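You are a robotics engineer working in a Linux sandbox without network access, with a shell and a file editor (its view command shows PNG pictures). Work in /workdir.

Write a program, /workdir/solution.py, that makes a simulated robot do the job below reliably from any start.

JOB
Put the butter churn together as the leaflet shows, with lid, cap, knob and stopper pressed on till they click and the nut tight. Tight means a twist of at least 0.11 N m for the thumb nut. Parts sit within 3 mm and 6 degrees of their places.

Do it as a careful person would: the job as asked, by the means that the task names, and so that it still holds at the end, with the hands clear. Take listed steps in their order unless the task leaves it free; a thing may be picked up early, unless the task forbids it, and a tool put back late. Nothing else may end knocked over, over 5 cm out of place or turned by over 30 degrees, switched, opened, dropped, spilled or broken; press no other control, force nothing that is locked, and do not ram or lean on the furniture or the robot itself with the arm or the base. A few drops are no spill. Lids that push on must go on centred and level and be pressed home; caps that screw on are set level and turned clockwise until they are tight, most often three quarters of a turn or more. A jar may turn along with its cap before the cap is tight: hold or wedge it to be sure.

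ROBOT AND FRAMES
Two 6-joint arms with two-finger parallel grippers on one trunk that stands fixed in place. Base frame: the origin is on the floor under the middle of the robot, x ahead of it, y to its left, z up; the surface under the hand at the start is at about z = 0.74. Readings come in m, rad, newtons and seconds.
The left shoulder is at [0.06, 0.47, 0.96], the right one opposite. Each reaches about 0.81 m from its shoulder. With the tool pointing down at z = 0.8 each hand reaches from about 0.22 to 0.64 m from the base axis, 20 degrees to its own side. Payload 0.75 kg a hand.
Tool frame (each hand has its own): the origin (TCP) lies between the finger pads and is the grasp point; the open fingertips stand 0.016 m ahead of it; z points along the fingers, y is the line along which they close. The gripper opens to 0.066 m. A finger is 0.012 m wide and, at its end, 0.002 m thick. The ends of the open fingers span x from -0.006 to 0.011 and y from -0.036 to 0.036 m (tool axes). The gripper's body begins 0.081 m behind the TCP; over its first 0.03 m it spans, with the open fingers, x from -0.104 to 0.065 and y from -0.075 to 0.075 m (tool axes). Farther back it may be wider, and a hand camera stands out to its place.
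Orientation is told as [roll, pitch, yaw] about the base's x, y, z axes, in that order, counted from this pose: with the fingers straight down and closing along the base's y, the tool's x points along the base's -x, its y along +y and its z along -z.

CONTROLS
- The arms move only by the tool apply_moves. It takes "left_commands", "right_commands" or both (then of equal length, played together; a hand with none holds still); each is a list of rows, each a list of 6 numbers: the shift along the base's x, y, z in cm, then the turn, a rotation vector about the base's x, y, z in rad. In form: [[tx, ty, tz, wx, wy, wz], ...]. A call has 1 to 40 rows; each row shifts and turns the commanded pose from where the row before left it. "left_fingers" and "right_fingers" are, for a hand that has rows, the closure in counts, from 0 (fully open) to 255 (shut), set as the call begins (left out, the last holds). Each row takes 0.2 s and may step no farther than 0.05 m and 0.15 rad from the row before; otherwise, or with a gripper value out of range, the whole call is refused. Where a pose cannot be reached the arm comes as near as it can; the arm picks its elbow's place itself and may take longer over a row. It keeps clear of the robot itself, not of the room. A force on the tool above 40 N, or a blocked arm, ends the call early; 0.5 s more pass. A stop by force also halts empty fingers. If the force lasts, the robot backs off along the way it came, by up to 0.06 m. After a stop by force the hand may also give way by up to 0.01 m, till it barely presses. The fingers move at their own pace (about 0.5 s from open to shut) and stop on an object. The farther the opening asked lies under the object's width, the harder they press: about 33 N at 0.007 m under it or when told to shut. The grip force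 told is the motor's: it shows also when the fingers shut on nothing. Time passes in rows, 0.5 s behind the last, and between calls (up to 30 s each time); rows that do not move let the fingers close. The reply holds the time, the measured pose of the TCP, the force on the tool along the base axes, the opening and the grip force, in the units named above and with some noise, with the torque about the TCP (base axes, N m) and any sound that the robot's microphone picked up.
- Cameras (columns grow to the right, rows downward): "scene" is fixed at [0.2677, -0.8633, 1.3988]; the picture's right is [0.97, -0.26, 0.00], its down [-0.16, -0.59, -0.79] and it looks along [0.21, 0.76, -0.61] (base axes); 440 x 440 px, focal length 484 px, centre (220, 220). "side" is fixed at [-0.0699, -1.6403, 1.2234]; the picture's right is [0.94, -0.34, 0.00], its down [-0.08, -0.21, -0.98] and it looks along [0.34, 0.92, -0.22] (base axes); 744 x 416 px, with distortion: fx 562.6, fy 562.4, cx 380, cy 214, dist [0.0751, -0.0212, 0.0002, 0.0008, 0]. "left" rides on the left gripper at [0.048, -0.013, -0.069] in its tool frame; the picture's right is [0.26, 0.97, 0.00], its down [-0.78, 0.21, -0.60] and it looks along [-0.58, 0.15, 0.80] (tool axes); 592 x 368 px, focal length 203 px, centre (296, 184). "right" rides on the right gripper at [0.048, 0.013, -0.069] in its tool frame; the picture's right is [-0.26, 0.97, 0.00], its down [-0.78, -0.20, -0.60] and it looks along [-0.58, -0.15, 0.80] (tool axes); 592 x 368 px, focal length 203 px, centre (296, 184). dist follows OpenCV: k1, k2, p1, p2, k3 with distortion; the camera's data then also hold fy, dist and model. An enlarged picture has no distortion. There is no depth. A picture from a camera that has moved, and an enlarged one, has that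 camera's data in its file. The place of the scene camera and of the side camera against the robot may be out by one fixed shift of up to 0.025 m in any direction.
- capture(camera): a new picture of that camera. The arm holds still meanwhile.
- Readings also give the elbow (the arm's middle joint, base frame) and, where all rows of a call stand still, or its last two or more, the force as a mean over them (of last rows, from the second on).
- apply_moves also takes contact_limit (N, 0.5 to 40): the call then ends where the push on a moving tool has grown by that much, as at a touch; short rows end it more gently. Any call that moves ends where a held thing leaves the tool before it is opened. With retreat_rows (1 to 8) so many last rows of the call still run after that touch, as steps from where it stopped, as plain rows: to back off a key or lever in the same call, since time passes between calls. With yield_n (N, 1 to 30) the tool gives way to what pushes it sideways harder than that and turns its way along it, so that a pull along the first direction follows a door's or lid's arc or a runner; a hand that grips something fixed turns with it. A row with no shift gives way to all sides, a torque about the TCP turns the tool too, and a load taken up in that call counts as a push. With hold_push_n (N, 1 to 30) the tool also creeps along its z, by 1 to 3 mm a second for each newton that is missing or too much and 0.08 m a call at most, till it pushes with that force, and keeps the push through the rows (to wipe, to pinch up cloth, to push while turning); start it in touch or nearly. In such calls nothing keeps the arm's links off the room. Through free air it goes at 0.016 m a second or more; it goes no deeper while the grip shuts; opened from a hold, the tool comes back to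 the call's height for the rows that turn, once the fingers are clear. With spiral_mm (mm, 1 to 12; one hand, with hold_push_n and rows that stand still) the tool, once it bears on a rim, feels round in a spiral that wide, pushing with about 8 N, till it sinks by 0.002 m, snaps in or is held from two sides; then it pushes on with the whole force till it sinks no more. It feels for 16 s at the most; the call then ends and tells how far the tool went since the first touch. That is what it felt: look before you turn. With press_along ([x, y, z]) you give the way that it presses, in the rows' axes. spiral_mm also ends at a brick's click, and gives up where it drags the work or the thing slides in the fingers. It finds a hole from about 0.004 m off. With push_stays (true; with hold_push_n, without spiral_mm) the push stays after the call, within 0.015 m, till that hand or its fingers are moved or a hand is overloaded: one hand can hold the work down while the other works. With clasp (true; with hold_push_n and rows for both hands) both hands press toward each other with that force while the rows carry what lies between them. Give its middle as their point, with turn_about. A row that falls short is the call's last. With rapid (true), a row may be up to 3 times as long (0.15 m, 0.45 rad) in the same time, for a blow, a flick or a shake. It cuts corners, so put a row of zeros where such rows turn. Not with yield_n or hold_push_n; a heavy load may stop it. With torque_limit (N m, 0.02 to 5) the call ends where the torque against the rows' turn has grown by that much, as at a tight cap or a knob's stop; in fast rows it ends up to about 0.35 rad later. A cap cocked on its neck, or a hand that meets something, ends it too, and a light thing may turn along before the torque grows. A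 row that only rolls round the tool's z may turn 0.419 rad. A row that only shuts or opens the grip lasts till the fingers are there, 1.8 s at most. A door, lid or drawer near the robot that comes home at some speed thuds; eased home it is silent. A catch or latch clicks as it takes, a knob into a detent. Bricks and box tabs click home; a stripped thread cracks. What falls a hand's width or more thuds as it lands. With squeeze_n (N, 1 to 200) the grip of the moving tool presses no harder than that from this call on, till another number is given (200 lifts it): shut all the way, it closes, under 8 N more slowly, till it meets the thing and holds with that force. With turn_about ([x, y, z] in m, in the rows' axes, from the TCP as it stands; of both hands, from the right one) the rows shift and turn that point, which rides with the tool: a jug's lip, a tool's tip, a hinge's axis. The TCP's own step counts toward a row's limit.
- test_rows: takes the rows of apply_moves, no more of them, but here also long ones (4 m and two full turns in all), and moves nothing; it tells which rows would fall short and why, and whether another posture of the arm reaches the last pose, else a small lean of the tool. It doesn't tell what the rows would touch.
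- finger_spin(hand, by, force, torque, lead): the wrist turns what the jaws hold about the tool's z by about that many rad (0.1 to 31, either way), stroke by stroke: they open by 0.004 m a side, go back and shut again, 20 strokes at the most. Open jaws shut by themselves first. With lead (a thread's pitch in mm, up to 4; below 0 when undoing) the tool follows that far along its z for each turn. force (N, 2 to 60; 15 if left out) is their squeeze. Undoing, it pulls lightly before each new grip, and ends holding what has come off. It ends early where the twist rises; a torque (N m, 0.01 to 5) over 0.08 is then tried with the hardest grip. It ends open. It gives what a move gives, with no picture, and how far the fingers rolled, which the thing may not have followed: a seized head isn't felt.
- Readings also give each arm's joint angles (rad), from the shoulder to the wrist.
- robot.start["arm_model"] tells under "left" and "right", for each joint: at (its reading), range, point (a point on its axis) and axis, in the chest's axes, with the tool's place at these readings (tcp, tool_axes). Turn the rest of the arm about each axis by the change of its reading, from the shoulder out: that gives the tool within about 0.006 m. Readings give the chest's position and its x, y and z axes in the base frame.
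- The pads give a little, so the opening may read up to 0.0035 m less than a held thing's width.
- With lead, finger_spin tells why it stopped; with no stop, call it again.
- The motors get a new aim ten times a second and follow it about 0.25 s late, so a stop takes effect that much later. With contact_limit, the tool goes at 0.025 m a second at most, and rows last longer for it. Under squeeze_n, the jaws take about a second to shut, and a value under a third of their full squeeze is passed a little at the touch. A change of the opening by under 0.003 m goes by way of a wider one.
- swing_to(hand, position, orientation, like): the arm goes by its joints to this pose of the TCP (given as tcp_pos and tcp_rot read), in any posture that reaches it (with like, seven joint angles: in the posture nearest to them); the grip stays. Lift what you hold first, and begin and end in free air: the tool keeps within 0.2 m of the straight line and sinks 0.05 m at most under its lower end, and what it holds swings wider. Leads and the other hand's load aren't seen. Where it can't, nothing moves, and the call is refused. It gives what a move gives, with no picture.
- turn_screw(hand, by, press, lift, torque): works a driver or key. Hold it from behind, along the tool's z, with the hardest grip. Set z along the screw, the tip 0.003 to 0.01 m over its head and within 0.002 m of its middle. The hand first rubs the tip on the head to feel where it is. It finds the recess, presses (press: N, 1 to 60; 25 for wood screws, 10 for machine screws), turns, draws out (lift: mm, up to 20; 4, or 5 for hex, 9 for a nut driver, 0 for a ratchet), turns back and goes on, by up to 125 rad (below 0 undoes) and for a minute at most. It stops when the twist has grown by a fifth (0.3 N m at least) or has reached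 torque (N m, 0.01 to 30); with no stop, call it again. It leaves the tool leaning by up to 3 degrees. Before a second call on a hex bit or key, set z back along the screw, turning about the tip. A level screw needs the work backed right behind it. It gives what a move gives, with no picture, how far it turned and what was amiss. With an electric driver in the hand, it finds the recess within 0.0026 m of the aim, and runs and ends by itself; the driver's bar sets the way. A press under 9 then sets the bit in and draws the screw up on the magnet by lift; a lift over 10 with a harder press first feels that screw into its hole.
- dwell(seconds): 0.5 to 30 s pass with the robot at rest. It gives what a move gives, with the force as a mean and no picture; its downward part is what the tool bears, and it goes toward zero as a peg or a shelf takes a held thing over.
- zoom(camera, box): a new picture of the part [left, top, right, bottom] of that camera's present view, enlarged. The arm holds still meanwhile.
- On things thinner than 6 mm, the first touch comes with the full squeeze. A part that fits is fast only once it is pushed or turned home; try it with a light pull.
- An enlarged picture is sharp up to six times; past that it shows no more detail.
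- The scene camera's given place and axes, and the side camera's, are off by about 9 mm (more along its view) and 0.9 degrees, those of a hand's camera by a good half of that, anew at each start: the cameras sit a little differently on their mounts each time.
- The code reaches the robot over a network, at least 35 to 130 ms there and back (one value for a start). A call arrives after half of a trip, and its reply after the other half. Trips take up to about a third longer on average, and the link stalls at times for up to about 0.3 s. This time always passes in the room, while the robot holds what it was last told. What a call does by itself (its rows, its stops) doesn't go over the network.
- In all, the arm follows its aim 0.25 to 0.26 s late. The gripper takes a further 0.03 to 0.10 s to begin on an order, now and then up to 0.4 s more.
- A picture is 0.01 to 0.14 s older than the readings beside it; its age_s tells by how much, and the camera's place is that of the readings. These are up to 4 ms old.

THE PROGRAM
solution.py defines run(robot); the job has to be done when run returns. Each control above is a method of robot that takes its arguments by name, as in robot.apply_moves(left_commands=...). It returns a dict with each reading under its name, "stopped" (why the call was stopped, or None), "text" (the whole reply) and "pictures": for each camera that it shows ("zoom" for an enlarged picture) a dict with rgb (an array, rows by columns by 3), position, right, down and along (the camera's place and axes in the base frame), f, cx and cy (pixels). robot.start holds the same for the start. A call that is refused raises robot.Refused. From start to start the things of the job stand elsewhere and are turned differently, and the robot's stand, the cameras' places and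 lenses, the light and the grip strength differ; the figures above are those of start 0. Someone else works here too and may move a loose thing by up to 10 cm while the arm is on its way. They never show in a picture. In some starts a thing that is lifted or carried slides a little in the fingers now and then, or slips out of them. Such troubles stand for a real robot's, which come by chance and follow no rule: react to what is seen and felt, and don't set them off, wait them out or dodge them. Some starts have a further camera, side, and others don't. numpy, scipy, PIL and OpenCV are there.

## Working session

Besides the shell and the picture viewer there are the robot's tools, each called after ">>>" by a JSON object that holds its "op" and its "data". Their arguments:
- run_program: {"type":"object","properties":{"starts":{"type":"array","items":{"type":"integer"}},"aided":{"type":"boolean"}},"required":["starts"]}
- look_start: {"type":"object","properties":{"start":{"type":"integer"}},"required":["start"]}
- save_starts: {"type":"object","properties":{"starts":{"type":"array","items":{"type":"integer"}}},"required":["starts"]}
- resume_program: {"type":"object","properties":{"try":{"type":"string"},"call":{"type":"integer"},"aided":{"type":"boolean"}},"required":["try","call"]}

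Start 0 reads:
time: 0.0
left_tcp_pos: [0.3496, 0.0549, 0.9926]
left_tcp_rot: [0.01, 0.009, -0.002]
left_contact_force: [-0.4, -0.7, 0.0]
left_moment: [0.01, 0.0, 0.0]
left_grip_width: 0.066
left_grip_force: 0.0
left_joint angles: [0.962, 0.557, 0.0, 0.984, 0.002, 1.614, 0.958]
left_elbow: [0.1788, 0.2995, 1.1823]
right_tcp_pos: [0.3321, -0.2538, 1.1139]
right_tcp_rot: [-0.005, 0.009, 0.002]
right_contact_force: [0.1, -0.3, -0.1]
right_moment: [-0.03, -0.05, -0.04]
right_grip_width: 0.066
right_grip_force: 0.1
right_joint angles: [0.67, -0.017, 0.0, 1.412, 0.002, 1.759, 0.667]
right_elbow: [0.1038, -0.4332, 1.2602]
chest position: [0.0001, -0.0, 0.96]
chest axes: [[1.0, 0.0, 0.0], [0.0, 1.0, 0.0], [0.0, 0.0, 1.0]]
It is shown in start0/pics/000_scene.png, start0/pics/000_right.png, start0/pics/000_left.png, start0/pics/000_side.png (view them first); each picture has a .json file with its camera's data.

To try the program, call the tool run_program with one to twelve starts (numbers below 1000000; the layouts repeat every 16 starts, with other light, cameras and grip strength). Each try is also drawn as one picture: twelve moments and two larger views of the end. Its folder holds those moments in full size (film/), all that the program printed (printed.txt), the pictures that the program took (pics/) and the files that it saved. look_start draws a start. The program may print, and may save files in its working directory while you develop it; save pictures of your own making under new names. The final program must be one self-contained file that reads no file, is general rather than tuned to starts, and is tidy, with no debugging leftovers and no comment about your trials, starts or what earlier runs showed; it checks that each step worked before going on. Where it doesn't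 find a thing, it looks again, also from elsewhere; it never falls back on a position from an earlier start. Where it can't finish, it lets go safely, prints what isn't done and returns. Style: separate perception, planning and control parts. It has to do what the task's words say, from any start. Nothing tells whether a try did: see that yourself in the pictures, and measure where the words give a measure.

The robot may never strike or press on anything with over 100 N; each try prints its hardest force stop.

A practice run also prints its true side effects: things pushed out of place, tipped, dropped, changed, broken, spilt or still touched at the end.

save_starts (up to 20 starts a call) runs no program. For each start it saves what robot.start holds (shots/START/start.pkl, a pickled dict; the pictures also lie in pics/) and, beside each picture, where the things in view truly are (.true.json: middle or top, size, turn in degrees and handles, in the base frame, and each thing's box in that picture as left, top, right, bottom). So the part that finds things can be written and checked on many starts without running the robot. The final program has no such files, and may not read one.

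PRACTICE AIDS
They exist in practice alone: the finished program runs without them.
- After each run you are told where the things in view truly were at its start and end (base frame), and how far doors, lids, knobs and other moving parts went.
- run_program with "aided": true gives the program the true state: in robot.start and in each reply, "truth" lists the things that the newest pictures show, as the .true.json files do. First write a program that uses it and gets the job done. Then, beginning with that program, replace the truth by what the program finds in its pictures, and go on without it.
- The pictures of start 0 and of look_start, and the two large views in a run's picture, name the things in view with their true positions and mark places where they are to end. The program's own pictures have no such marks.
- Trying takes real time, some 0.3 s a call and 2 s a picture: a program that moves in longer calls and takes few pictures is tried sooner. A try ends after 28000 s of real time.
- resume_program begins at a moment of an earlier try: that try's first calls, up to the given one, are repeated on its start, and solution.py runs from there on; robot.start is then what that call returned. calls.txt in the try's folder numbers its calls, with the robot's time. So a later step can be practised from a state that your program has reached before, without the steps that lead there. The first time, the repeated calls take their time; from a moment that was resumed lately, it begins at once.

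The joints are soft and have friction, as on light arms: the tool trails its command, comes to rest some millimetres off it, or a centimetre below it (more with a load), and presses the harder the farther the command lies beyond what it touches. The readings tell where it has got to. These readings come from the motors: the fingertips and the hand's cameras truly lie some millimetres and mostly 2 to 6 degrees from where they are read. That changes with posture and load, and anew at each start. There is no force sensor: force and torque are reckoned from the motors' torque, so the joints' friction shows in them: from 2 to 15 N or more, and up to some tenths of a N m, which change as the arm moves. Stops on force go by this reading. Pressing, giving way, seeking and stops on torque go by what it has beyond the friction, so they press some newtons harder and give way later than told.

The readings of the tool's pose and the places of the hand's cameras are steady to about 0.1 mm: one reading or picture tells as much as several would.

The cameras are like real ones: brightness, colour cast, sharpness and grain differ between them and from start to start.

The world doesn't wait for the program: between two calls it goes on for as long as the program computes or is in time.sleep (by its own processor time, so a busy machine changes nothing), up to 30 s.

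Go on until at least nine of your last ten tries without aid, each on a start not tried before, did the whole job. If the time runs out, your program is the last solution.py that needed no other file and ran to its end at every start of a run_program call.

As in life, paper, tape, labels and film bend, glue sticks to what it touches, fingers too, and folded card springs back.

```bash
cd /workdir; ls -laR . | head -50; cat start0/pics/*.json | head -200; nproc; free -g; python3 -c "import cv2, numpy, scipy; print(cv2.__version__, numpy.__version__, scipy.__version__)"
```

```text
.:
total 16
drwxr-xr-x  4 agent agent 4096 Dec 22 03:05 .
drwxr-xr-x 22 root  root  4096 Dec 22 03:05 ..
drwxr-xr-x  2 agent agent 4096 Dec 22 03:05 pics
drwxr-xr-x  3 agent agent 4096 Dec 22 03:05 start0

./pics:
total 8
drwxr-xr-x 2 agent agent 4096 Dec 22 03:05 .
drwxr-xr-x 4 agent agent 4096 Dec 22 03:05 ..

./start0:
total 12
drwxr-xr-x 3 agent agent 4096 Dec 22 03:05 .
drwxr-xr-x 4 agent agent 4096 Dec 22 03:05 ..
drwxr-xr-x 2 agent agent 4096 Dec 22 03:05 pics

./start0/pics:
total 1212
drwxr-xr-x 2 agent agent   4096 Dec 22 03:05 .
drwxr-xr-x 3 agent agent   4096 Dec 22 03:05 ..
-rw-r--r-- 1 agent agent    197 Jan  1  1970 000_left.json
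-rw-r--r-- 1 agent agent 260527 Jan  1  1970 000_left.png
-rw-r--r-- 1 agent agent    201 Jan  1  1970 000_right.json
-rw-r--r-- 1 agent agent 289326 Jan  1  1970 000_right.png
-rw-r--r-- 1 agent agent    198 Jan  1  1970 000_scene.json
-rw-r--r-- 1 agent agent 284601 Jan  1  1970 000_scene.png
-rw-r--r-- 1 agent agent    275 Jan  1  1970 000_side.json
-rw-r--r-- 1 agent agent 374818 Jan  1  1970 000_side.png
{"position": [0.3015, 0.0412, 1.0619], "right": [-0.2555, 0.9667, 0.0125], "down": [0.7804, 0.1986, 0.593], "along": [0.5707, 0.1613, -0.8052], "f": 203.4, "cx": 296.0, "cy": 184.0, "age_s": 0.052}{"position": [0.2853, -0.2407, 1.1836], "right": [0.2521, 0.9677, -0.0068], "down": [0.7815, -0.1995, 0.5911], "along": [0.5707, -0.1544, -0.8065], "f": 203.4, "cx": 296.0, "cy": 184.0, "age_s": 0.036}{"position": [0.2677, -0.8633, 1.3988], "right": [0.9651, -0.262, 0.0], "down": [-0.1604, -0.5909, -0.7907], "along": [0.2071, 0.7631, -0.6122], "f": 483.9, "cx": 220.0, "cy": 220.0, "age_s": 0.054}{"position": [-0.0699, -1.6403, 1.2234], "right": [0.9386, -0.345, 0.0], "down": [-0.0759, -0.2065, -0.9755], "along": [0.3365, 0.9156, -0.22], "f": 562.6, "cx": 380.0, "cy": 214.0, "fy": 562.4, "dist": [0.0751, -0.0212, 0.0002, 0.0008, 0], "model": "radial", "age_s": 0.025}2
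               total        used        free      shared  buff/cache   available
Mem:               3           0           3           0           0           3
Swap:              0           0           0
4.12.0 2.3.5 1.16.1
```

View /workdir/start0/pics/000_scene.png

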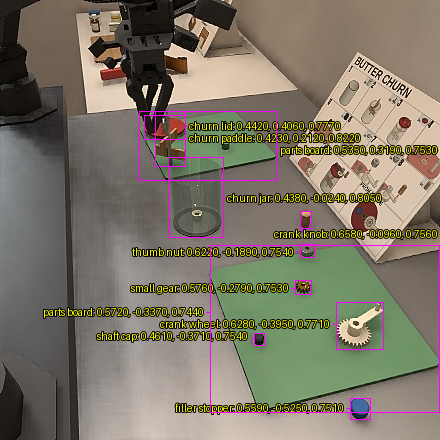

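View /workdir/start0/pics/000_right.png

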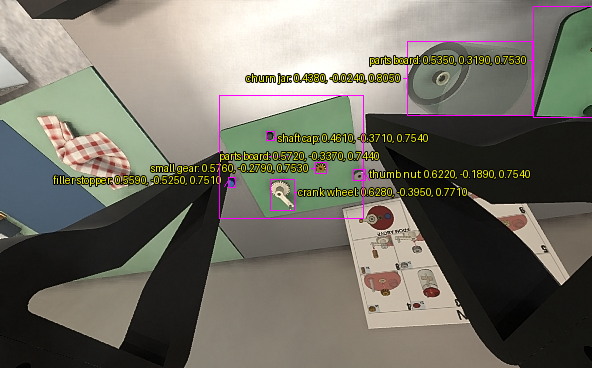

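View /workdir/start0/pics/000_left.png

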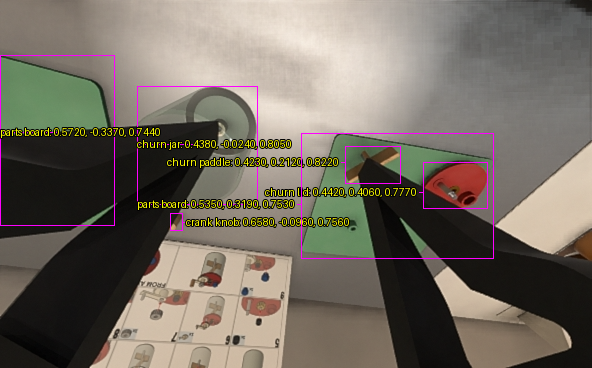

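View /workdir/start0/pics/000_side.png

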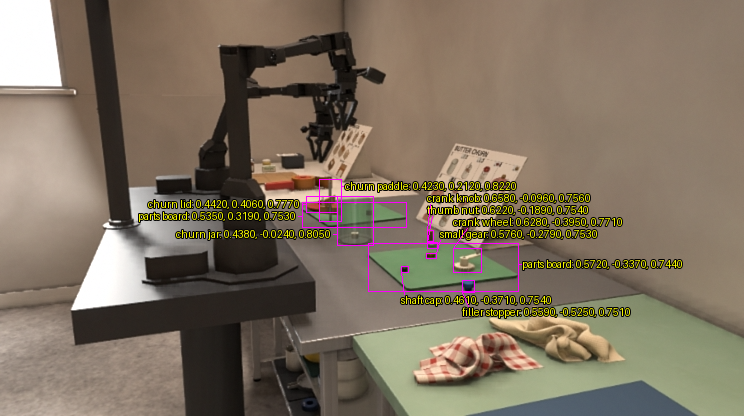

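>>> {"op": "save_starts", "data": {"starts": [0,1,2,3,4,5,6,7,8,9,10,11,12,13,14,15]}}

```text
shots/0: start.pkl, pics/000_scene.true.json, pics/000_right.true.json, pics/000_left.true.json, pics/000_side.true.json
shots/1: start.pkl, pics/000_scene.true.json, pics/000_right.true.json, pics/000_left.true.json, pics/000_side.true.json
shots/2: start.pkl, pics/000_scene.true.json, pics/000_right.true.json, pics/000_left.true.json, pics/000_side.true.json
shots/3: start.pkl, pics/000_scene.true.json, pics/000_right.true.json, pics/000_left.true.json, pics/000_side.true.json
shots/4: start.pkl, pics/000_scene.true.json, pics/000_right.true.json, pics/000_left.true.json, pics/000_side.true.json
shots/5: start.pkl, pics/000_scene.true.json, pics/000_right.true.json, pics/000_left.true.json, pics/000_side.true.json
shots/6: start.pkl, pics/000_scene.true.json, pics/000_right.true.json, pics/000_left.true.json, pics/000_side.true.json
shots/7: start.pkl, pics/000_scene.true.json, pics/000_right.true.json, pics/000_left.true.json, pics/000_side.true.json
shots/8: start.pkl, pics/000_scene.true.json, pics/000_right.true.json, pics/000_left.true.json, pics/000_side.true.json
shots/9: start.pkl, pics/000_scene.true.json, pics/000_right.true.json, pics/000_left.true.json, pics/000_side.true.json
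shots/10: start.pkl, pics/000_scene.true.json, pics/000_right.true.json, pics/000_left.true.json, pics/000_side.true.json
shots/11: start.pkl, pics/000_scene.true.json, pics/000_right.true.json, pics/000_left.true.json, pics/000_side.true.json
shots/12: start.pkl, pics/000_scene.true.json, pics/000_right.true.json, pics/000_left.true.json, pics/000_side.true.json
shots/13: start.pkl, pics/000_scene.true.json, pics/000_right.true.json, pics/000_left.true.json, pics/000_side.true.json
shots/14: start.pkl, pics/000_scene.true.json, pics/000_right.true.json, pics/000_left.true.json, pics/000_side.true.json
shots/15: start.pkl, pics/000_scene.true.json, pics/000_right.true.json, pics/000_left.true.json, pics/000_side.true.json
```

```bash
cd /workdir; cat > solution.py <<'EOF'
import numpy as np, pickle
from PIL import Image
def run(robot):
    s = robot.start
    print({k:v for k,v in s.items() if k!='pictures'})
    for i,(cam,box) in enumerate([('scene',[260,40,440,260]),('scene',[300,50,400,150]),('scene',[350,90,440,190]),('scene',[270,110,370,210]),('scene',[330,160,440,260]),('scene',[130,100,210,180]),('scene',[160,150,240,240]),('scene',[270,200,345,300]),('scene',[325,290,400,365]),('scene',[230,310,290,370]),('scene',[325,370,395,440])]):
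        r = robot.zoom(camera=cam, box=box)
        print(r['text'])
        print({k:(v if k!='rgb' else v.shape) for k,v in r['pictures']['zoom'].items()})
    print(r.keys())
EOF
```

```text
(no output)
```

>>> {"op": "run_program", "data": {"starts": [0], "aided": true}}

```text
start 0: the program ran to its end; ended at 1 s after 11 calls; force stops 0; side effects: none; picture: runs/002_start0/film.png
truly, at the start (base frame, m): churn jar middle [0.438, -0.024, 0.805], turned 177.0 degrees; churn paddle middle [0.423, 0.212, 0.822], turned 142.0 degrees; small gear middle [0.576, -0.279, 0.753], turned -115.0 degrees; crank wheel middle [0.628, -0.395, 0.771], turned 19.0 degrees; churn lid middle [0.442, 0.406, 0.777], turned -101.0 degrees; shaft cap middle [0.461, -0.371, 0.754], turned 146.0 degrees; thumb nut middle [0.622, -0.189, 0.754], turned 154.0 degrees; crank knob middle [0.658, -0.096, 0.756], turned -125.0 degrees; filler stopper middle [0.559, -0.525, 0.751], turned -61.0 degrees; parts board middle [0.535, 0.319, 0.753], turned -84.0 degrees; parts board middle [0.572, -0.337, 0.744], turned -90.0 degrees
truly, at the end (base frame, m): churn jar middle [0.438, -0.024, 0.805], turned 177.0 degrees; churn paddle middle [0.423, 0.212, 0.822], turned 142.0 degrees; small gear middle [0.576, -0.279, 0.753], turned -115.0 degrees; crank wheel middle [0.628, -0.395, 0.771], turned 19.0 degrees; churn lid middle [0.442, 0.406, 0.777], turned -101.0 degrees; shaft cap middle [0.461, -0.371, 0.754], turned 146.0 degrees; thumb nut middle [0.622, -0.189, 0.754], turned 154.0 degrees; crank knob middle [0.658, -0.096, 0.756], turned -125.0 degrees; filler stopper middle [0.559, -0.525, 0.751], turned -61.0 degrees; parts board middle [0.535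, 0.319, 0.753], turned -84.0 degrees; parts board middle [0.572, -0.337, 0.744], turned -90.0 degrees
': array([ 0.2677, -0.8633,  1.3988]), 'right': array([ 0.9651, -0.262 ,  0.    ]), 'down': array([-0.1604, -0.5909, -0.7907]), 'along': array([ 0.2071,  0.7631, -0.6122]), 'f': 2129.1, 'cx': -220.0, 'cy': 484.0, 'age_s': 0.044, 'rgb': (440, 440, 3)}
4.00 times; it has an f, cx and cy of its own
{'position': array([ 0.2677, -0.8633,  1.3988]), 'right': array([ 0.9651, -0.262 ,  0.    ]), 'down': array([-0.1604, -0.5909, -0.7907]), 'along': array([ 0.2071,  0.7631, -0.6122]), 'f': 1935.6, 'cx': -440.0, 'cy': 260.0, 'age_s': 0.027, 'rgb': (440, 440, 3)}
5.50 times; it has an f, cx and cy of its own
{'position': array([ 0.2677, -0.8633,  1.3988]), 'right': array([ 0.9651, -0.262 ,  0.    ]), 'down': array([-0.1604, -0.5909, -0.7907]), 'along': array([ 0.2071,  0.7631, -0.6122]), 'f': 2661.4, 'cx': 495.0, 'cy': 660.0, 'age_s': 0.043, 'rgb': (440, 440, 3)}
4.89 times; it has an f, cx and cy of its own
{'position': array([ 0.2677, -0.8633,  1.3988]), 'right': array([ 0.9651, -0.262 ,  0.    ]), 'down': array([-0.1604, -0.5909, -0.7907]), 'along': array([ 0.2071,  0.7631, -0.6122]), 'f': 2365.7, 'cx': 317.8, 'cy': 342.2, 'age_s': 0.027, 'rgb': (440, 440, 3)}
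4.40 times; it has an f, cx and cy of its own
{'position': array([ 0.2677, -0.8633,  1.3988]), 'right': array([ 0.9651, -0.262 ,  0.    ]), 'down': array([-0.1604, -0.5909, -0.7907]), 'along': array([ 0.2071,  0.7631, -0.6122]), 'f': 2129.1, 'cx': -165.0, 'cy': 88.0, 'age_s': 0.043, 'rgb': (440, 440, 3)}
5.87 times; it has an f, cx and cy of its own
{'position': array([ 0.2677, -0.8633,  1.3988]), 'right': array([ 0.9651, -0.262 ,  0.    ]), 'down': array([-0.1604, -0.5909, -0.7907]), 'along': array([ 0.2071,  0.7631, -0.6122]), 'f': 2838.8, 'cx': -616.0, 'cy': -410.7, 'age_s': 0.026, 'rgb': (440, 440, 3)}
7.33 times; it has an f, cx and cy of its own
{'position': array([ 0.2677, -0.8633,  1.3988]), 'right': array([ 0.9651, -0.262 ,  0.    ]), 'down': array([-0.1604, -0.5909, -0.7907]), 'along': array([ 0.2071,  0.7631, -0.6122]), 'f': 3548.5, 'cx': -73.3, 'cy': -660.0, 'age_s': 0.043, 'rgb': (440, 440, 3)}
6.29 times; it has an f, cx and cy of its own
{'position': array([ 0.2677, -0.8633,  1.3988]), 'right': array([ 0.9651, -0.262 ,  0.    ]), 'down': array([-0.1604, -0.5909, -0.7907]), 'along': array([ 0.2071,  0.7631, -0.6122]), 'f': 3041.6, 'cx': -660.0, 'cy': -942.9, 'age_s': 0.053, 'rgb': (440, 440, 3)}
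dict_keys(['stopped', 'text', '6.29 times; it has an f, cx and cy of its own', 'truth', 'pictures'])
```

```bash
cd /workdir; ls -R runs | head -80; cat runs/002_start0/printed.txt | head -c 7000; echo; cat shots/0/pics/000_scene.true.json
```

```text
runs:
002_start0

runs/002_start0:
calls.txt
film
film.png
pics
printed.txt
solution.py

runs/002_start0/film:
00_0s.png
01_0s.png
02_0s.png
03_0s.png
04_0s.png
05_0s.png
06_1s.png
07_1s.png
08_1s.png
09_1s.png
10_1s.png
11_1s.png

runs/002_start0/pics:
000_left.json
000_left.png
000_right.json
000_right.png
000_scene.json
000_scene.png
000_side.json
000_side.png
001_zoom.json
001_zoom.png
002_zoom.json
002_zoom.png
003_zoom.json
003_zoom.png
004_zoom.json
004_zoom.png
005_zoom.json
005_zoom.png
006_zoom.json
006_zoom.png
007_zoom.json
007_zoom.png
008_zoom.json
008_zoom.png
009_zoom.json
009_zoom.png
010_zoom.json
010_zoom.png
011_zoom.json
011_zoom.png
{'stopped': None, 'text': 'time: 0.0\nleft_tcp_pos: [0.3496, 0.0549, 0.9926]\nleft_tcp_rot: [0.01, 0.009, -0.002]\nleft_contact_force: [-0.4, -0.7, 0.0]\nleft_moment: [0.01, 0.0, 0.0]\nleft_grip_width: 0.066\nleft_grip_force: 0.0\nleft_joint angles: [0.962, 0.557, 0.0, 0.984, 0.002, 1.614, 0.958]\nleft_elbow: [0.1788, 0.2995, 1.1823]\nright_tcp_pos: [0.3321, -0.2538, 1.1139]\nright_tcp_rot: [-0.005, 0.009, 0.002]\nright_contact_force: [0.1, -0.3, -0.1]\nright_moment: [-0.03, -0.05, -0.04]\nright_grip_width: 0.066\nright_grip_force: 0.1\nright_joint angles: [0.67, -0.017, 0.0, 1.412, 0.002, 1.759, 0.667]\nright_elbow: [0.1038, -0.4332, 1.2602]\nchest position: [0.0001, -0.0, 0.96]\nchest axes: [[1.0, 0.0, 0.0], [0.0, 1.0, 0.0], [0.0, 0.0, 1.0]]', 'time': 0.0, 'left_tcp_pos': [0.3496, 0.0549, 0.9926], 'left_tcp_rot': [0.01, 0.009, -0.002], 'left_contact_force': [-0.4, -0.7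, 0.0], 'left_moment': [0.01, 0.0, 0.0], 'left_grip_width': 0.066, 'left_grip_force': 0.0, 'left_joint angles': [0.962, 0.557, 0.0, 0.984, 0.002, 1.614, 0.958], 'left_elbow': [0.1788, 0.2995, 1.1823], 'right_tcp_pos': [0.3321, -0.2538, 1.1139], 'right_tcp_rot': [-0.005, 0.009, 0.002], 'right_contact_force': [0.1, -0.3, -0.1], 'right_moment': [-0.03, -0.05, -0.04], 'right_grip_width': 0.066, 'right_grip_force': 0.1, 'right_joint angles': [0.67, -0.017, 0.0, 1.412, 0.002, 1.759, 0.667], 'right_elbow': [0.1038, -0.4332, 1.2602], 'chest position': [0.0001, -0.0, 0.96], 'chest axes': [[1.0, 0.0, 0.0], [0.0, 1.0, 0.0], [0.0, 0.0, 1.0]], 'truth': [{'name': 'churn jar', 'centre': [0.438, -0.024, 0.805], 'size': [0.111, 0.111, 0.13], 'yaw': 177.0, 'tilt': 0, 'foot_top_z': [0.74, 0.87]}, {'name': 'churn paddle', 'centre': [0.423, 0.212, 0.822], 'size': [0.082, 0.082, 0.148], 'yaw': 142.0, 'tilt': 0, 'foot_top_z': [0.748, 0.896]}, {'name': 'small gear', 'centre': [0.576, -0.279, 0.753], 'size': [0.027, 0.027, 0.01], 'yaw': -115.0, 'tilt': 0, 'foot_top_z': [0.748, 0.757]}, {'name': 'crank wheel', 'centre': [0.628, -0.395, 0.771], 'size': [0.086, 0.055, 0.046], 'yaw': 19.0, 'tilt': 0, 'foot_top_z': [0.748, 0.794]}, {'name': 'churn lid', 'centre': [0.442, 0.406, 0.777], 'size': [0.116, 0.116, 0.058], 'yaw': -101.0, 'tilt': 0, 'foot_top_z': [0.748, 0.805]}, {'name': 'shaft cap', 'centre': [0.461, -0.371, 0.754], 'size': [0.016, 0.016, 0.013], 'yaw': 146.0, 'tilt': 0, 'foot_top_z': [0.748, 0.761]}, {'name': 'thumb nut', 'centre': [0.622, -0.189, 0.754], 'size': [0.027, 0.026, 0.012], 'yaw': 154.0, 'tilt': 0, 'foot_top_z': [0.748, 0.76]}, {'name': 'crank knob', 'centre': [0.658, -0.096, 0.756], 'size': [0.019, 0.019, 0.032], 'yaw': -125.0, 'tilt': 0, 'foot_top_z': [0.74, 0.772]}, {'name':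 'filler stopper', 'centre': [0.559, -0.525, 0.751], 'size': [0.026, 0.026, 0.022], 'yaw': -61.0, 'tilt': 0, 'foot_top_z': [0.74, 0.762]}, {'name': 'parts board', 'centre': [0.535, 0.319, 0.753], 'size': [0.3, 0.3, 0.026], 'yaw': -84.0, 'tilt': 0, 'foot_top_z': [0.74, 0.766]}, {'name': 'parts board', 'centre': [0.572, -0.337, 0.744], 'size': [0.3, 0.3, 0.008], 'yaw': -90.0, 'tilt': 0, 'foot_top_z': [0.74, 0.748]}], 'arm_model': {'left': {'at': [0.96115, 0.55624, 0.0, 0.98506, 0.00192, 1.61426, 0.95871], 'range': [[-3.05433, 3.05433], [-1.81514, 1.22173], [0.0, 0.0], [0.03491, 3.10669], [-3.05433, 3.05433], [-1.8326, 2.19911], [-3.05433, 3.05433]], 'point': [[0.06, 0.47, -0.048], [0.06, 0.47, 0.0], [0.06, 0.47, 0.0], [0.1797, 0.2987, 0.2233], [0.2941, 0.1348, 0.2292], [0.3514, 0.0529, 0.2322], [0.3504, 0.0539, 0.1275]], 'axis': [[0.0, 0.0, -1.0], [0.8198, 0.5726, 0.0], [0.0, 0.0, 0.0], [0.8198, 0.5726, 0.0], [-0.5724, 0.8195, -0.0295], [0.8199, 0.5726, -0.0019], [0.0095, -0.0103, 0.9999]], 'slides': [False, False, False, False, False, False, False], 'tcp': [0.3495, 0.0549, 0.0325], 'tool_axes': [[-1.0, 0.0016, 0.0088], [0.0017, 0.9999, 0.0103], [-0.0088, 0.0103, -0.9999]]}, 'right': {'at': [0.67021, -0.01745, 0.0, 1.41197, 0.00192, 1.75859, 0.66741], 'range': [[-3.05433, 3.05433], [-1.81514, 1.22173], [0.0, 0.0], [0.03491, 3.10669], [-3.05433, 3.05433], [-1.8326, 2.19911], [-3.05433, 3.05433]], 'point': [[0.06, -0.47, -0.0481], [0.06, -0.47, 0.0], [0.06, -0.47, 0.0], [0.1026, -0.4363, 0.301], [0.2569, -0.3139, 0.3361], [0.334, -0.2528, 0.3536], [0.333, -0.2534, 0.2489]], 'axis': [[0.0, 0.0, 1.0], [-0.6212, 0.7837, 0.0], [0.0, 0.0, 0.0], [-0.6212, 0.7837, 0.0], [0.7715, 0.6115, 0.1753], [-0.6214, 0.7835, 0.0019], [-0.0102, -0.0056, -0.9999]], 'slides': [False, False, False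, False, False, False, False], 'tcp': [0.3321, -0.2539, 0.1539], 'tool_axes': [[-1.0, -0.0023, 0.0094], [-0.0024, 1.0, -0.0056], [-0.0094, -0.0056, -0.9999]]}}}
2.00 times; it has an f, cx and cy of its own
{'position': array([ 0.2677, -0.8633,  1.3988]), 'right': array([ 0.9651, -0.262 ,  0.    ]), 'down': array([-0.1604, -0.5909, -0.7907]), 'along': array([ 0.2071,  0.7631, -0.6122]), 'f': 967.8, 'cx': 0.0, 'cy': 360.0, 'age_s': 0.037, 'rgb': (440, 440, 3)}
4.40 times; it has an f, cx and cy of its own
{'position': array([ 0.2677, -0.8633,  1.3988]), 'right': array([ 0.9651, -0.262 ,  0.    ]), 'down': array([-0.1604, -0.5909, -0.7907]), 'along': array([ 0.2071,  0.7631, -0.6122]), 'f': 2129.1, 'cx': -352.0, 'cy': 748.0, 'age_s': 0.054, 'rgb': (440, 440, 3)}
4.40 times; it has an f, cx and cy of its own
{'position': array([ 0.2677, -0.8633,  1.3988]), 'right': array([ 0.9651, -0.262 ,  0.    ]), 'down': array([-0.1604, -0.5909, -0.7907]), 'along': array([ 0.2071,  0.7631, -0.6122]), 'f': 2129.1, 'cx': -528.0, 'cy': 572.0, 'age_s': 0.037, 'rgb': (440, 440, 3)}
4.40 times; it has an f, cx and cy of its own
{'position': array([ 0.2677, -0.8633,  1.3988]), 'right': array([ 0.9651, -0.262 ,  0.    ]), 'down': array([-0.1604, -0.5909, -0.7907]), 'along': array([ 0.2071,  0.7631, -0.6122]), 'f': 2129.1, 'cx': -220.0, 'cy': 484.0, 'age_s': 0.044, 'rgb': (440, 440, 3)}
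4.00 times; it has an f, cx and cy of its own
{'position': array([ 0.2677, -0.8633,  1.3988]), 'right': array([ 0.9651, -0.262 ,  0.    ]), 'down': array([-0.1604, -0.5909, -0.7907]), 'along': array([ 0.2071,  0.7631, -0.6122]), 'f': 1935.6, 'cx': -440.0, 'cy': 260.0, 'age_s': 0.027, 'rgb': (440, 440, 3)}
5.50 times; it has an f, cx and cy of its own
{'position': array([ 0.2677, -0.8633,  1.3988]), 'right': array([ 0.9651, -0.262 ,  0.    ]), 'down': array([-0.1604, -0.5909, -0.7907]), 'along': array([ 0.2071,  0.7631, -0.6122]), 'f': 2661.4, 'cx': 495.0, 'cy': 660.0, 'age_s': 0.043, 'rgb': (440, 440, 3)}
4.89 times; it has an f, cx and cy of its own
{'position': array([ 0.2677, -0.8633,  1.3988]), 'right': array([ 0.9651, -0.262 ,  0.    ]), 'down': array([-0.1604, -0.5909, -0.7907]), 'along': array([ 0.2071,  0.7631, -0.6122]), 'f': 2365.7, 'cx': 317.8, 'cy': 342.2, 'age_s': 0.027, 'rgb': (440, 440, 3)}
4.40 times; it has an f, cx and cy of its own
{'position': array([ 0.2677, -0.8633,  1.3988]), 'right': array([ 0.9651, -0.262 ,  0.    ]), 'down': array([-0.1604, -0.5909, -0.7907]), 'along': array([ 0.2071,  
{"time_s": 0.0, "things": [{"name": "churn jar", "centre": [0.438, -0.024, 0.805], "size": [0.111, 0.111, 0.13], "yaw": 177.0, "tilt": 0, "foot_top_z": [0.74, 0.87], "box": [168, 157, 223, 237]}, {"name": "churn paddle", "centre": [0.423, 0.212, 0.822], "size": [0.082, 0.082, 0.148], "yaw": 142.0, "tilt": 0, "foot_top_z": [0.748, 0.896], "box": [155, 111, 185, 166]}, {"name": "small gear", "centre": [0.576, -0.279, 0.753], "size": [0.027, 0.027, 0.01], "yaw": -115.0, "tilt": 0, "foot_top_z": [0.748, 0.757], "box": [295, 280, 311, 294]}, {"name": "crank wheel", "centre": [0.628, -0.395, 0.771], "size": [0.086, 0.055, 0.046], "yaw": 19.0, "tilt": 0, "foot_top_z": [0.748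, 0.794], "box": [336, 302, 383, 349]}, {"name": "churn lid", "centre": [0.442, 0.406, 0.777], "size": [0.116, 0.116, 0.058], "yaw": -101.0, "tilt": 0, "foot_top_z": [0.748, 0.805], "box": [144, 115, 185, 139]}, {"name": "shaft cap", "centre": [0.461, -0.371, 0.754], "size": [0.016, 0.016, 0.013], "yaw": 146.0, "tilt": 0, "foot_top_z": [0.748, 0.761], "box": [254, 333, 264, 345]}, {"name": "thumb nut", "centre": [0.622, -0.189, 0.754], "size": [0.027, 0.026, 0.012], "yaw": 154.0, "tilt": 0, "foot_top_z": [0.748, 0.76], "box": [300, 244, 314, 257]}, {"name": "crank knob", "centre": [0.658, -0.096, 0.756], "size": [0.019, 0.019, 0.032], "yaw": -125.0, "tilt": 0, "foot_top_z": [0.74, 0.772], "box": [300, 211, 311, 228]}, {"name": "filler stopper", "centre": [0.559, -0.525, 0.751], "size": [0.026, 0.026, 0.022], "yaw": -61.0, "tilt": 0, "foot_top_z": [0.74, 0.762], "box": [350, 398, 370, 419]}, {"name": "parts board", "centre": [0.535, 0.319, 0.753], "size": [0.3, 0.3, 0.026], "yaw": -84.0, "tilt": 0, "foot_top_z": [0.74, 0.766], "box": [139, 111, 276, 180]}, {"name": "parts board", "centre": [0.572, -0.337, 0.744], "size": [0.3, 0.3, 0.008], "yaw": -90.0, "tilt": 0, "foot_top_z": [0.74, 0.748], "box": [210, 245, 439, 412]}]}
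```

```bash
cd /workdir; mkdir -p tmp; cat > tools.py <<'EOF'
import sys, numpy as np
from PIL import Image, ImageDraw
def sheet(files, out, cols=3, scale=1.0, label=True):
    ims=[Image.open(f).convert('RGB') if isinstance(f,str) else Image.fromarray(f) for f in files]
    ims=[i.resize((int(i.width*scale),int(i.height*scale)),Image.LANCZOS) for i in ims]
    w=max(i.width for i in ims); h=max(i.height for i in ims)
    rows=(len(ims)+cols-1)//cols
    S=Image.new('RGB',(w*cols,h*rows))
    for k,i in enumerate(ims):
        if label:
            d=ImageDraw.Draw(i); t=files[k].split('/')[-1] if isinstance(files[k],str) else str(k)
            if isinstance(files[k],str) and files[k].startswith('shots'): t=files[k].split('/')[1]+' '+t
            d.rectangle([0,0,6*len(t)+4,12],fill=(0,0,0)); d.text((2,0),t,fill=(255,255,0))
        S.paste(i,((k%cols)*w,(k//cols)*h))
    S.save(out)
if __name__=='__main__':
    sheet(sys.argv[4:], sys.argv[1], int(sys.argv[2]), float(sys.argv[3]))
EOF
python3 tools.py tmp/a.png 2 1.7 runs/002_start0/pics/00[2-5]_zoom.png; python3 tools.py tmp/b.png 3 1.1 runs/002_start0/pics/00[6-9]_zoom.png runs/002_start0/pics/01[01]_zoom.png; python3 tools.py tmp/c.png 1 2 runs/002_start0/pics/001_zoom.png
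```

```text
(no output)
```

View /workdir/tmp/c.png

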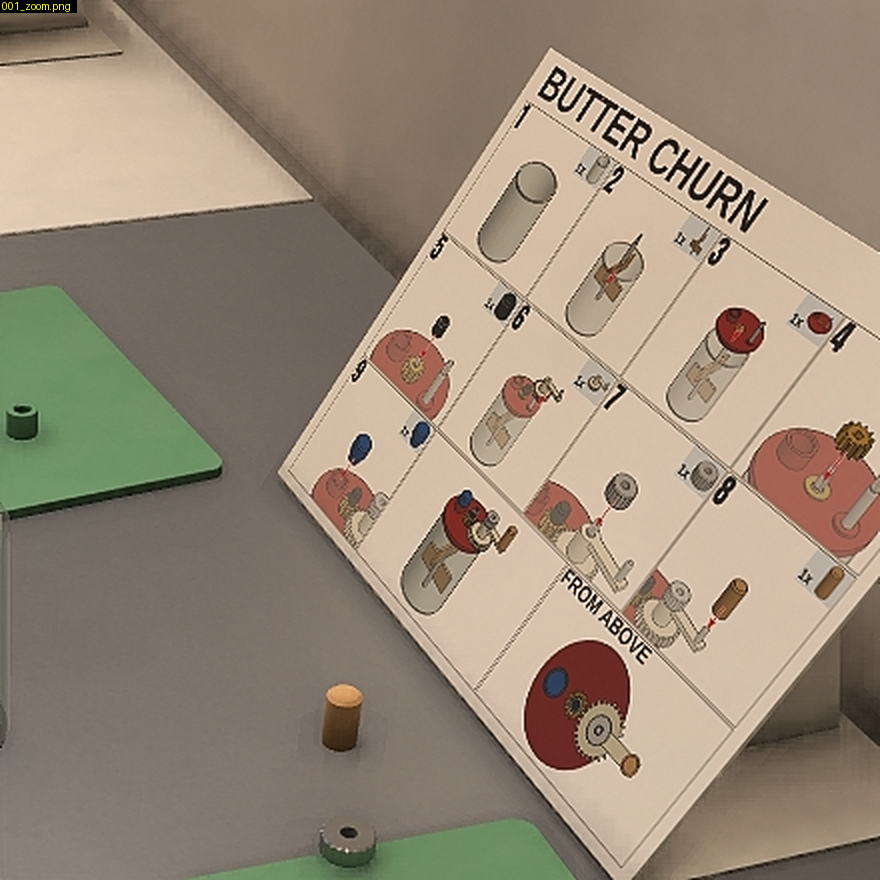

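View /workdir/tmp/a.png

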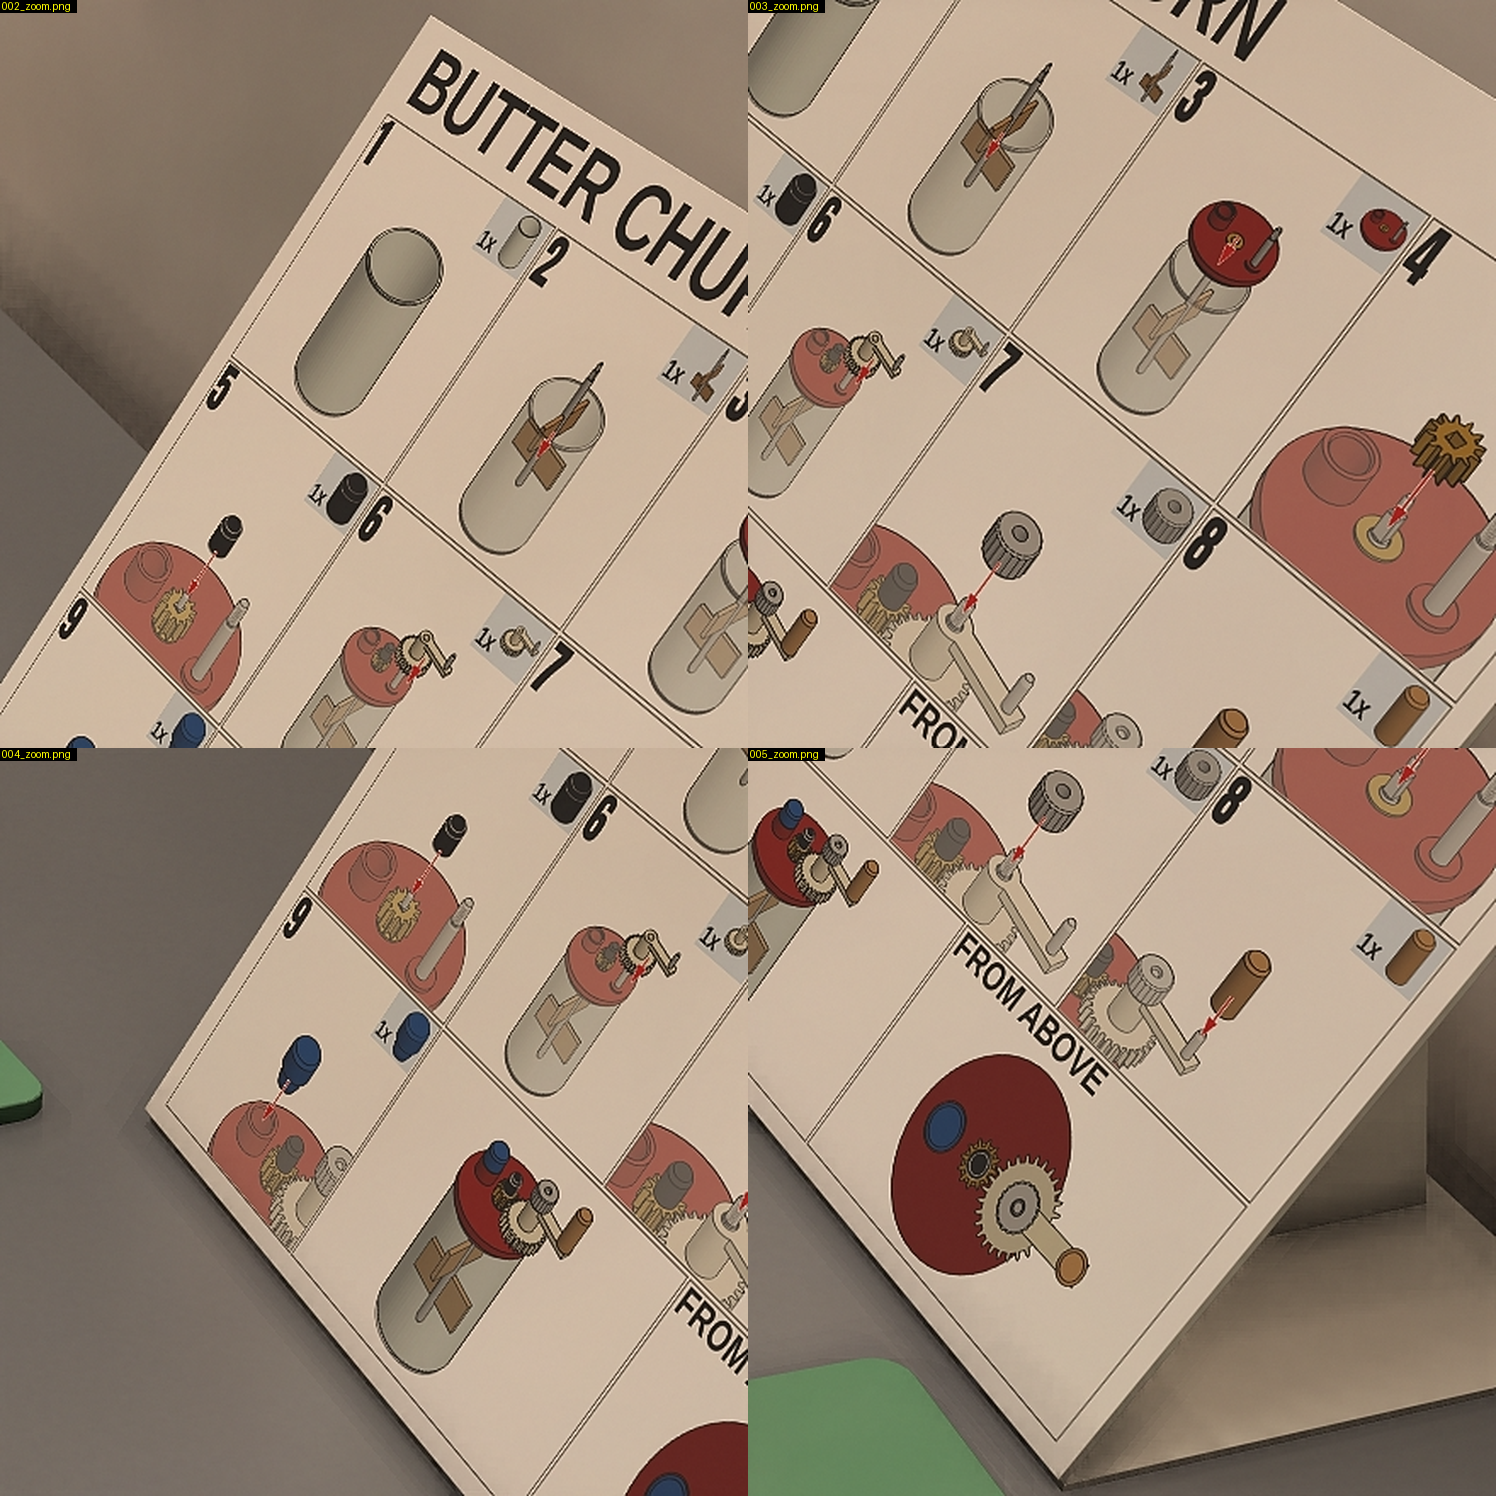

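View /workdir/tmp/b.png

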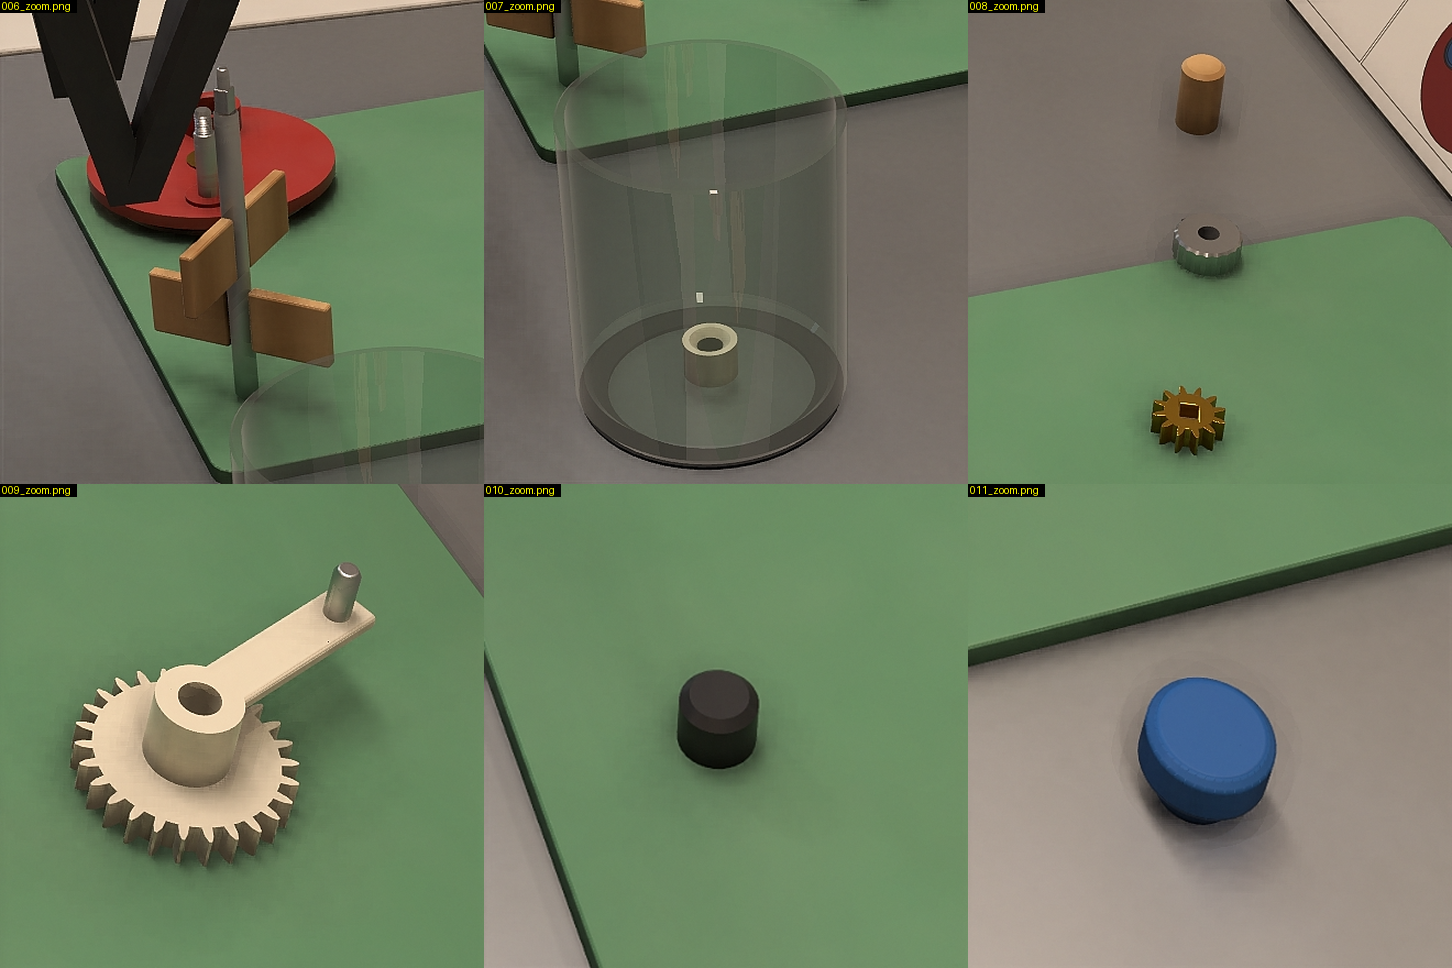

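```bash
cd /workdir; python3 tools.py tmp/a.png 4 0.9 $(for i in $(seq 0 15); do echo shots/$i/pics/000_scene.png; done); python3 - <<'EOF'
import json,glob,pickle,numpy as np
for s in range(16):
    th={}
    for f in glob.glob(f'shots/{s}/pics/*.true.json'):
        for t in json.load(open(f))['things']:
            th[(t['name'],tuple(t['centre']))]=t
    st=pickle.load(open(f'shots/{s}/start.pkl','rb'))
    print(s, list(st['pictures'].keys()), st['left_tcp_pos'], st['right_tcp_pos'], st['chest position'], st['arm_model']['left']['point'][1], st['pictures']['scene']['position'], st['pictures']['scene']['f'], st['pictures']['left']['f'], st['pictures']['left']['rgb'].shape, st['pictures']['scene']['rgb'].shape)
    for k,t in th.items(): print('    ',t['name'],t['centre'],t['size'],t['yaw'],t['foot_top_z'])
EOF
```

```text
0 ['scene', 'right', 'left', 'side'] [0.3496, 0.0549, 0.9926] [0.3321, -0.2538, 1.1139] [0.0001, -0.0, 0.96] [0.06, 0.47, 0.0] [ 0.2677 -0.8633  1.3988] 483.9 203.4 (368, 592, 3) (440, 440, 3)
     churn jar [0.438, -0.024, 0.805] [0.111, 0.111, 0.13] 177.0 [0.74, 0.87]
     churn paddle [0.423, 0.212, 0.822] [0.082, 0.082, 0.148] 142.0 [0.748, 0.896]
     small gear [0.576, -0.279, 0.753] [0.027, 0.027, 0.01] -115.0 [0.748, 0.757]
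     crank wheel [0.628, -0.395, 0.771] [0.086, 0.055, 0.046] 19.0 [0.748, 0.794]
     churn lid [0.442, 0.406, 0.777] [0.116, 0.116, 0.058] -101.0 [0.748, 0.805]
     shaft cap [0.461, -0.371, 0.754] [0.016, 0.016, 0.013] 146.0 [0.748, 0.761]
     thumb nut [0.622, -0.189, 0.754] [0.027, 0.026, 0.012] 154.0 [0.748, 0.76]
     crank knob [0.658, -0.096, 0.756] [0.019, 0.019, 0.032] -125.0 [0.74, 0.772]
     filler stopper [0.559, -0.525, 0.751] [0.026, 0.026, 0.022] -61.0 [0.74, 0.762]
     parts board [0.535, 0.319, 0.753] [0.3, 0.3, 0.026] -84.0 [0.74, 0.766]
     parts board [0.572, -0.337, 0.744] [0.3, 0.3, 0.008] -90.0 [0.74, 0.748]
1 ['scene', 'right', 'left', 'side'] [0.3499, 0.0524, 0.9917] [0.3307, -0.2562, 1.1104] [0.0001, -0.0, 0.96] [0.06, 0.47, 0.0] [ 0.0463 -1.0595  1.7463] 586.9 203.4 (368, 592, 3) (440, 440, 3)
     churn jar [0.62, -0.094, 0.805] [0.111, 0.111, 0.13] -51.0 [0.74, 0.87]
     churn paddle [0.465, -0.033, 0.814] [0.082, 0.082, 0.148] 102.0 [0.74, 0.888]
     small gear [0.471, -0.328, 0.753] [0.027, 0.027, 0.01] 141.0 [0.748, 0.757]
     crank wheel [0.661, -0.487, 0.771] [0.086, 0.055, 0.046] -104.0 [0.748, 0.794]
     churn lid [0.44, 0.326, 0.777] [0.116, 0.116, 0.058] 58.0 [0.748, 0.805]
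     shaft cap [0.607, -0.574, 0.754] [0.016, 0.016, 0.013] 29.0 [0.748, 0.761]
     thumb nut [0.42, -0.29, 0.751] [0.027, 0.026, 0.012] -47.0 [0.738, 0.763]
     crank knob [0.658, -0.207, 0.756] [0.019, 0.019, 0.032] 104.0 [0.74, 0.772]
     filler stopper [0.642, -0.347, 0.759] [0.026, 0.026, 0.022] 122.0 [0.748, 0.77]
     parts board [0.536, 0.21, 0.753] [0.3, 0.3, 0.026] -92.0 [0.74, 0.766]
2 ['scene', 'right', 'left', 'side'] [0.3531, 0.0281, 1.0259] [0.4345, -0.395, 1.0525] [0.0002, -0.0, 0.96] [0.06, 0.47, 0.0] [ 0.7721 -1.0751  1.715 ] 578.6 203.4 (368, 592, 3) (440, 440, 3)
     churn jar [0.478, -0.152, 0.805] [0.111, 0.111, 0.13] 96.0 [0.74, 0.87]
     churn paddle [0.625, -0.029, 0.814] [0.082, 0.082, 0.148] 91.0 [0.74, 0.888]
     small gear [0.569, -0.163, 0.745] [0.027, 0.027, 0.01] 171.0 [0.74, 0.749]
     crank wheel [0.631, -0.504, 0.771] [0.086, 0.055, 0.046] -131.0 [0.748, 0.794]
     churn lid [0.492, 0.31, 0.777] [0.116, 0.116, 0.058] 45.0 [0.748, 0.805]
     shaft cap [0.527, -0.529, 0.754] [0.016, 0.016, 0.013] 119.0 [0.748, 0.761]
     thumb nut [0.484, -0.46, 0.754] [0.027, 0.026, 0.012] -9.0 [0.748, 0.76]
     crank knob [0.788, -0.417, 0.756] [0.019, 0.019, 0.032] -24.0 [0.74, 0.772]
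     filler stopper [0.42, -0.397, 0.759] [0.026, 0.026, 0.022] -57.0 [0.748, 0.77]
     parts board [0.557, -0.481, 0.744] [0.3, 0.3, 0.008] -84.0 [0.74, 0.748]
     parts board [0.534, 0.222, 0.753] [0.3, 0.3, 0.026] -106.0 [0.74, 0.766]
3 ['scene', 'right', 'left', 'side'] [0.3306, 0.1275, 0.9938] [0.3032, -0.7399, 1.0279] [-0.0, 0.0002, 0.9602] [0.06, 0.47, 0.0] [-0.0054 -0.7677  1.6318] 452.0 203.4 (368, 592, 3) (440, 440, 3)
     churn jar [0.397, 0.076, 0.805] [0.111, 0.111, 0.13] 124.0 [0.74, 0.87]
     churn paddle [0.642, 0.29, 0.822] [0.082, 0.082, 0.148] 9.0 [0.748, 0.896]
     small gear [0.561, -0.293, 0.753] [0.027, 0.027, 0.01] 34.0 [0.748, 0.757]
     crank wheel [0.711, -0.268, 0.771] [0.086, 0.055, 0.046] -158.0 [0.738, 0.804]
     churn lid [0.463, 0.386, 0.777] [0.116, 0.116, 0.058] -175.0 [0.748, 0.805]
     shaft cap [0.642, -0.16, 0.754] [0.016, 0.016, 0.013] -116.0 [0.748, 0.761]
     thumb nut [0.565, -0.147, 0.754] [0.027, 0.026, 0.012] -143.0 [0.748, 0.76]
     crank knob [0.641, 0.087, 0.756] [0.019, 0.019, 0.032] 166.0 [0.74, 0.772]
     filler stopper [0.586, -0.361, 0.759] [0.026, 0.026, 0.022] 24.0 [0.748, 0.77]Traceback (most recent call last):
  File "<stdin>", line 9, in <module>
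KeyError: 'size'
```

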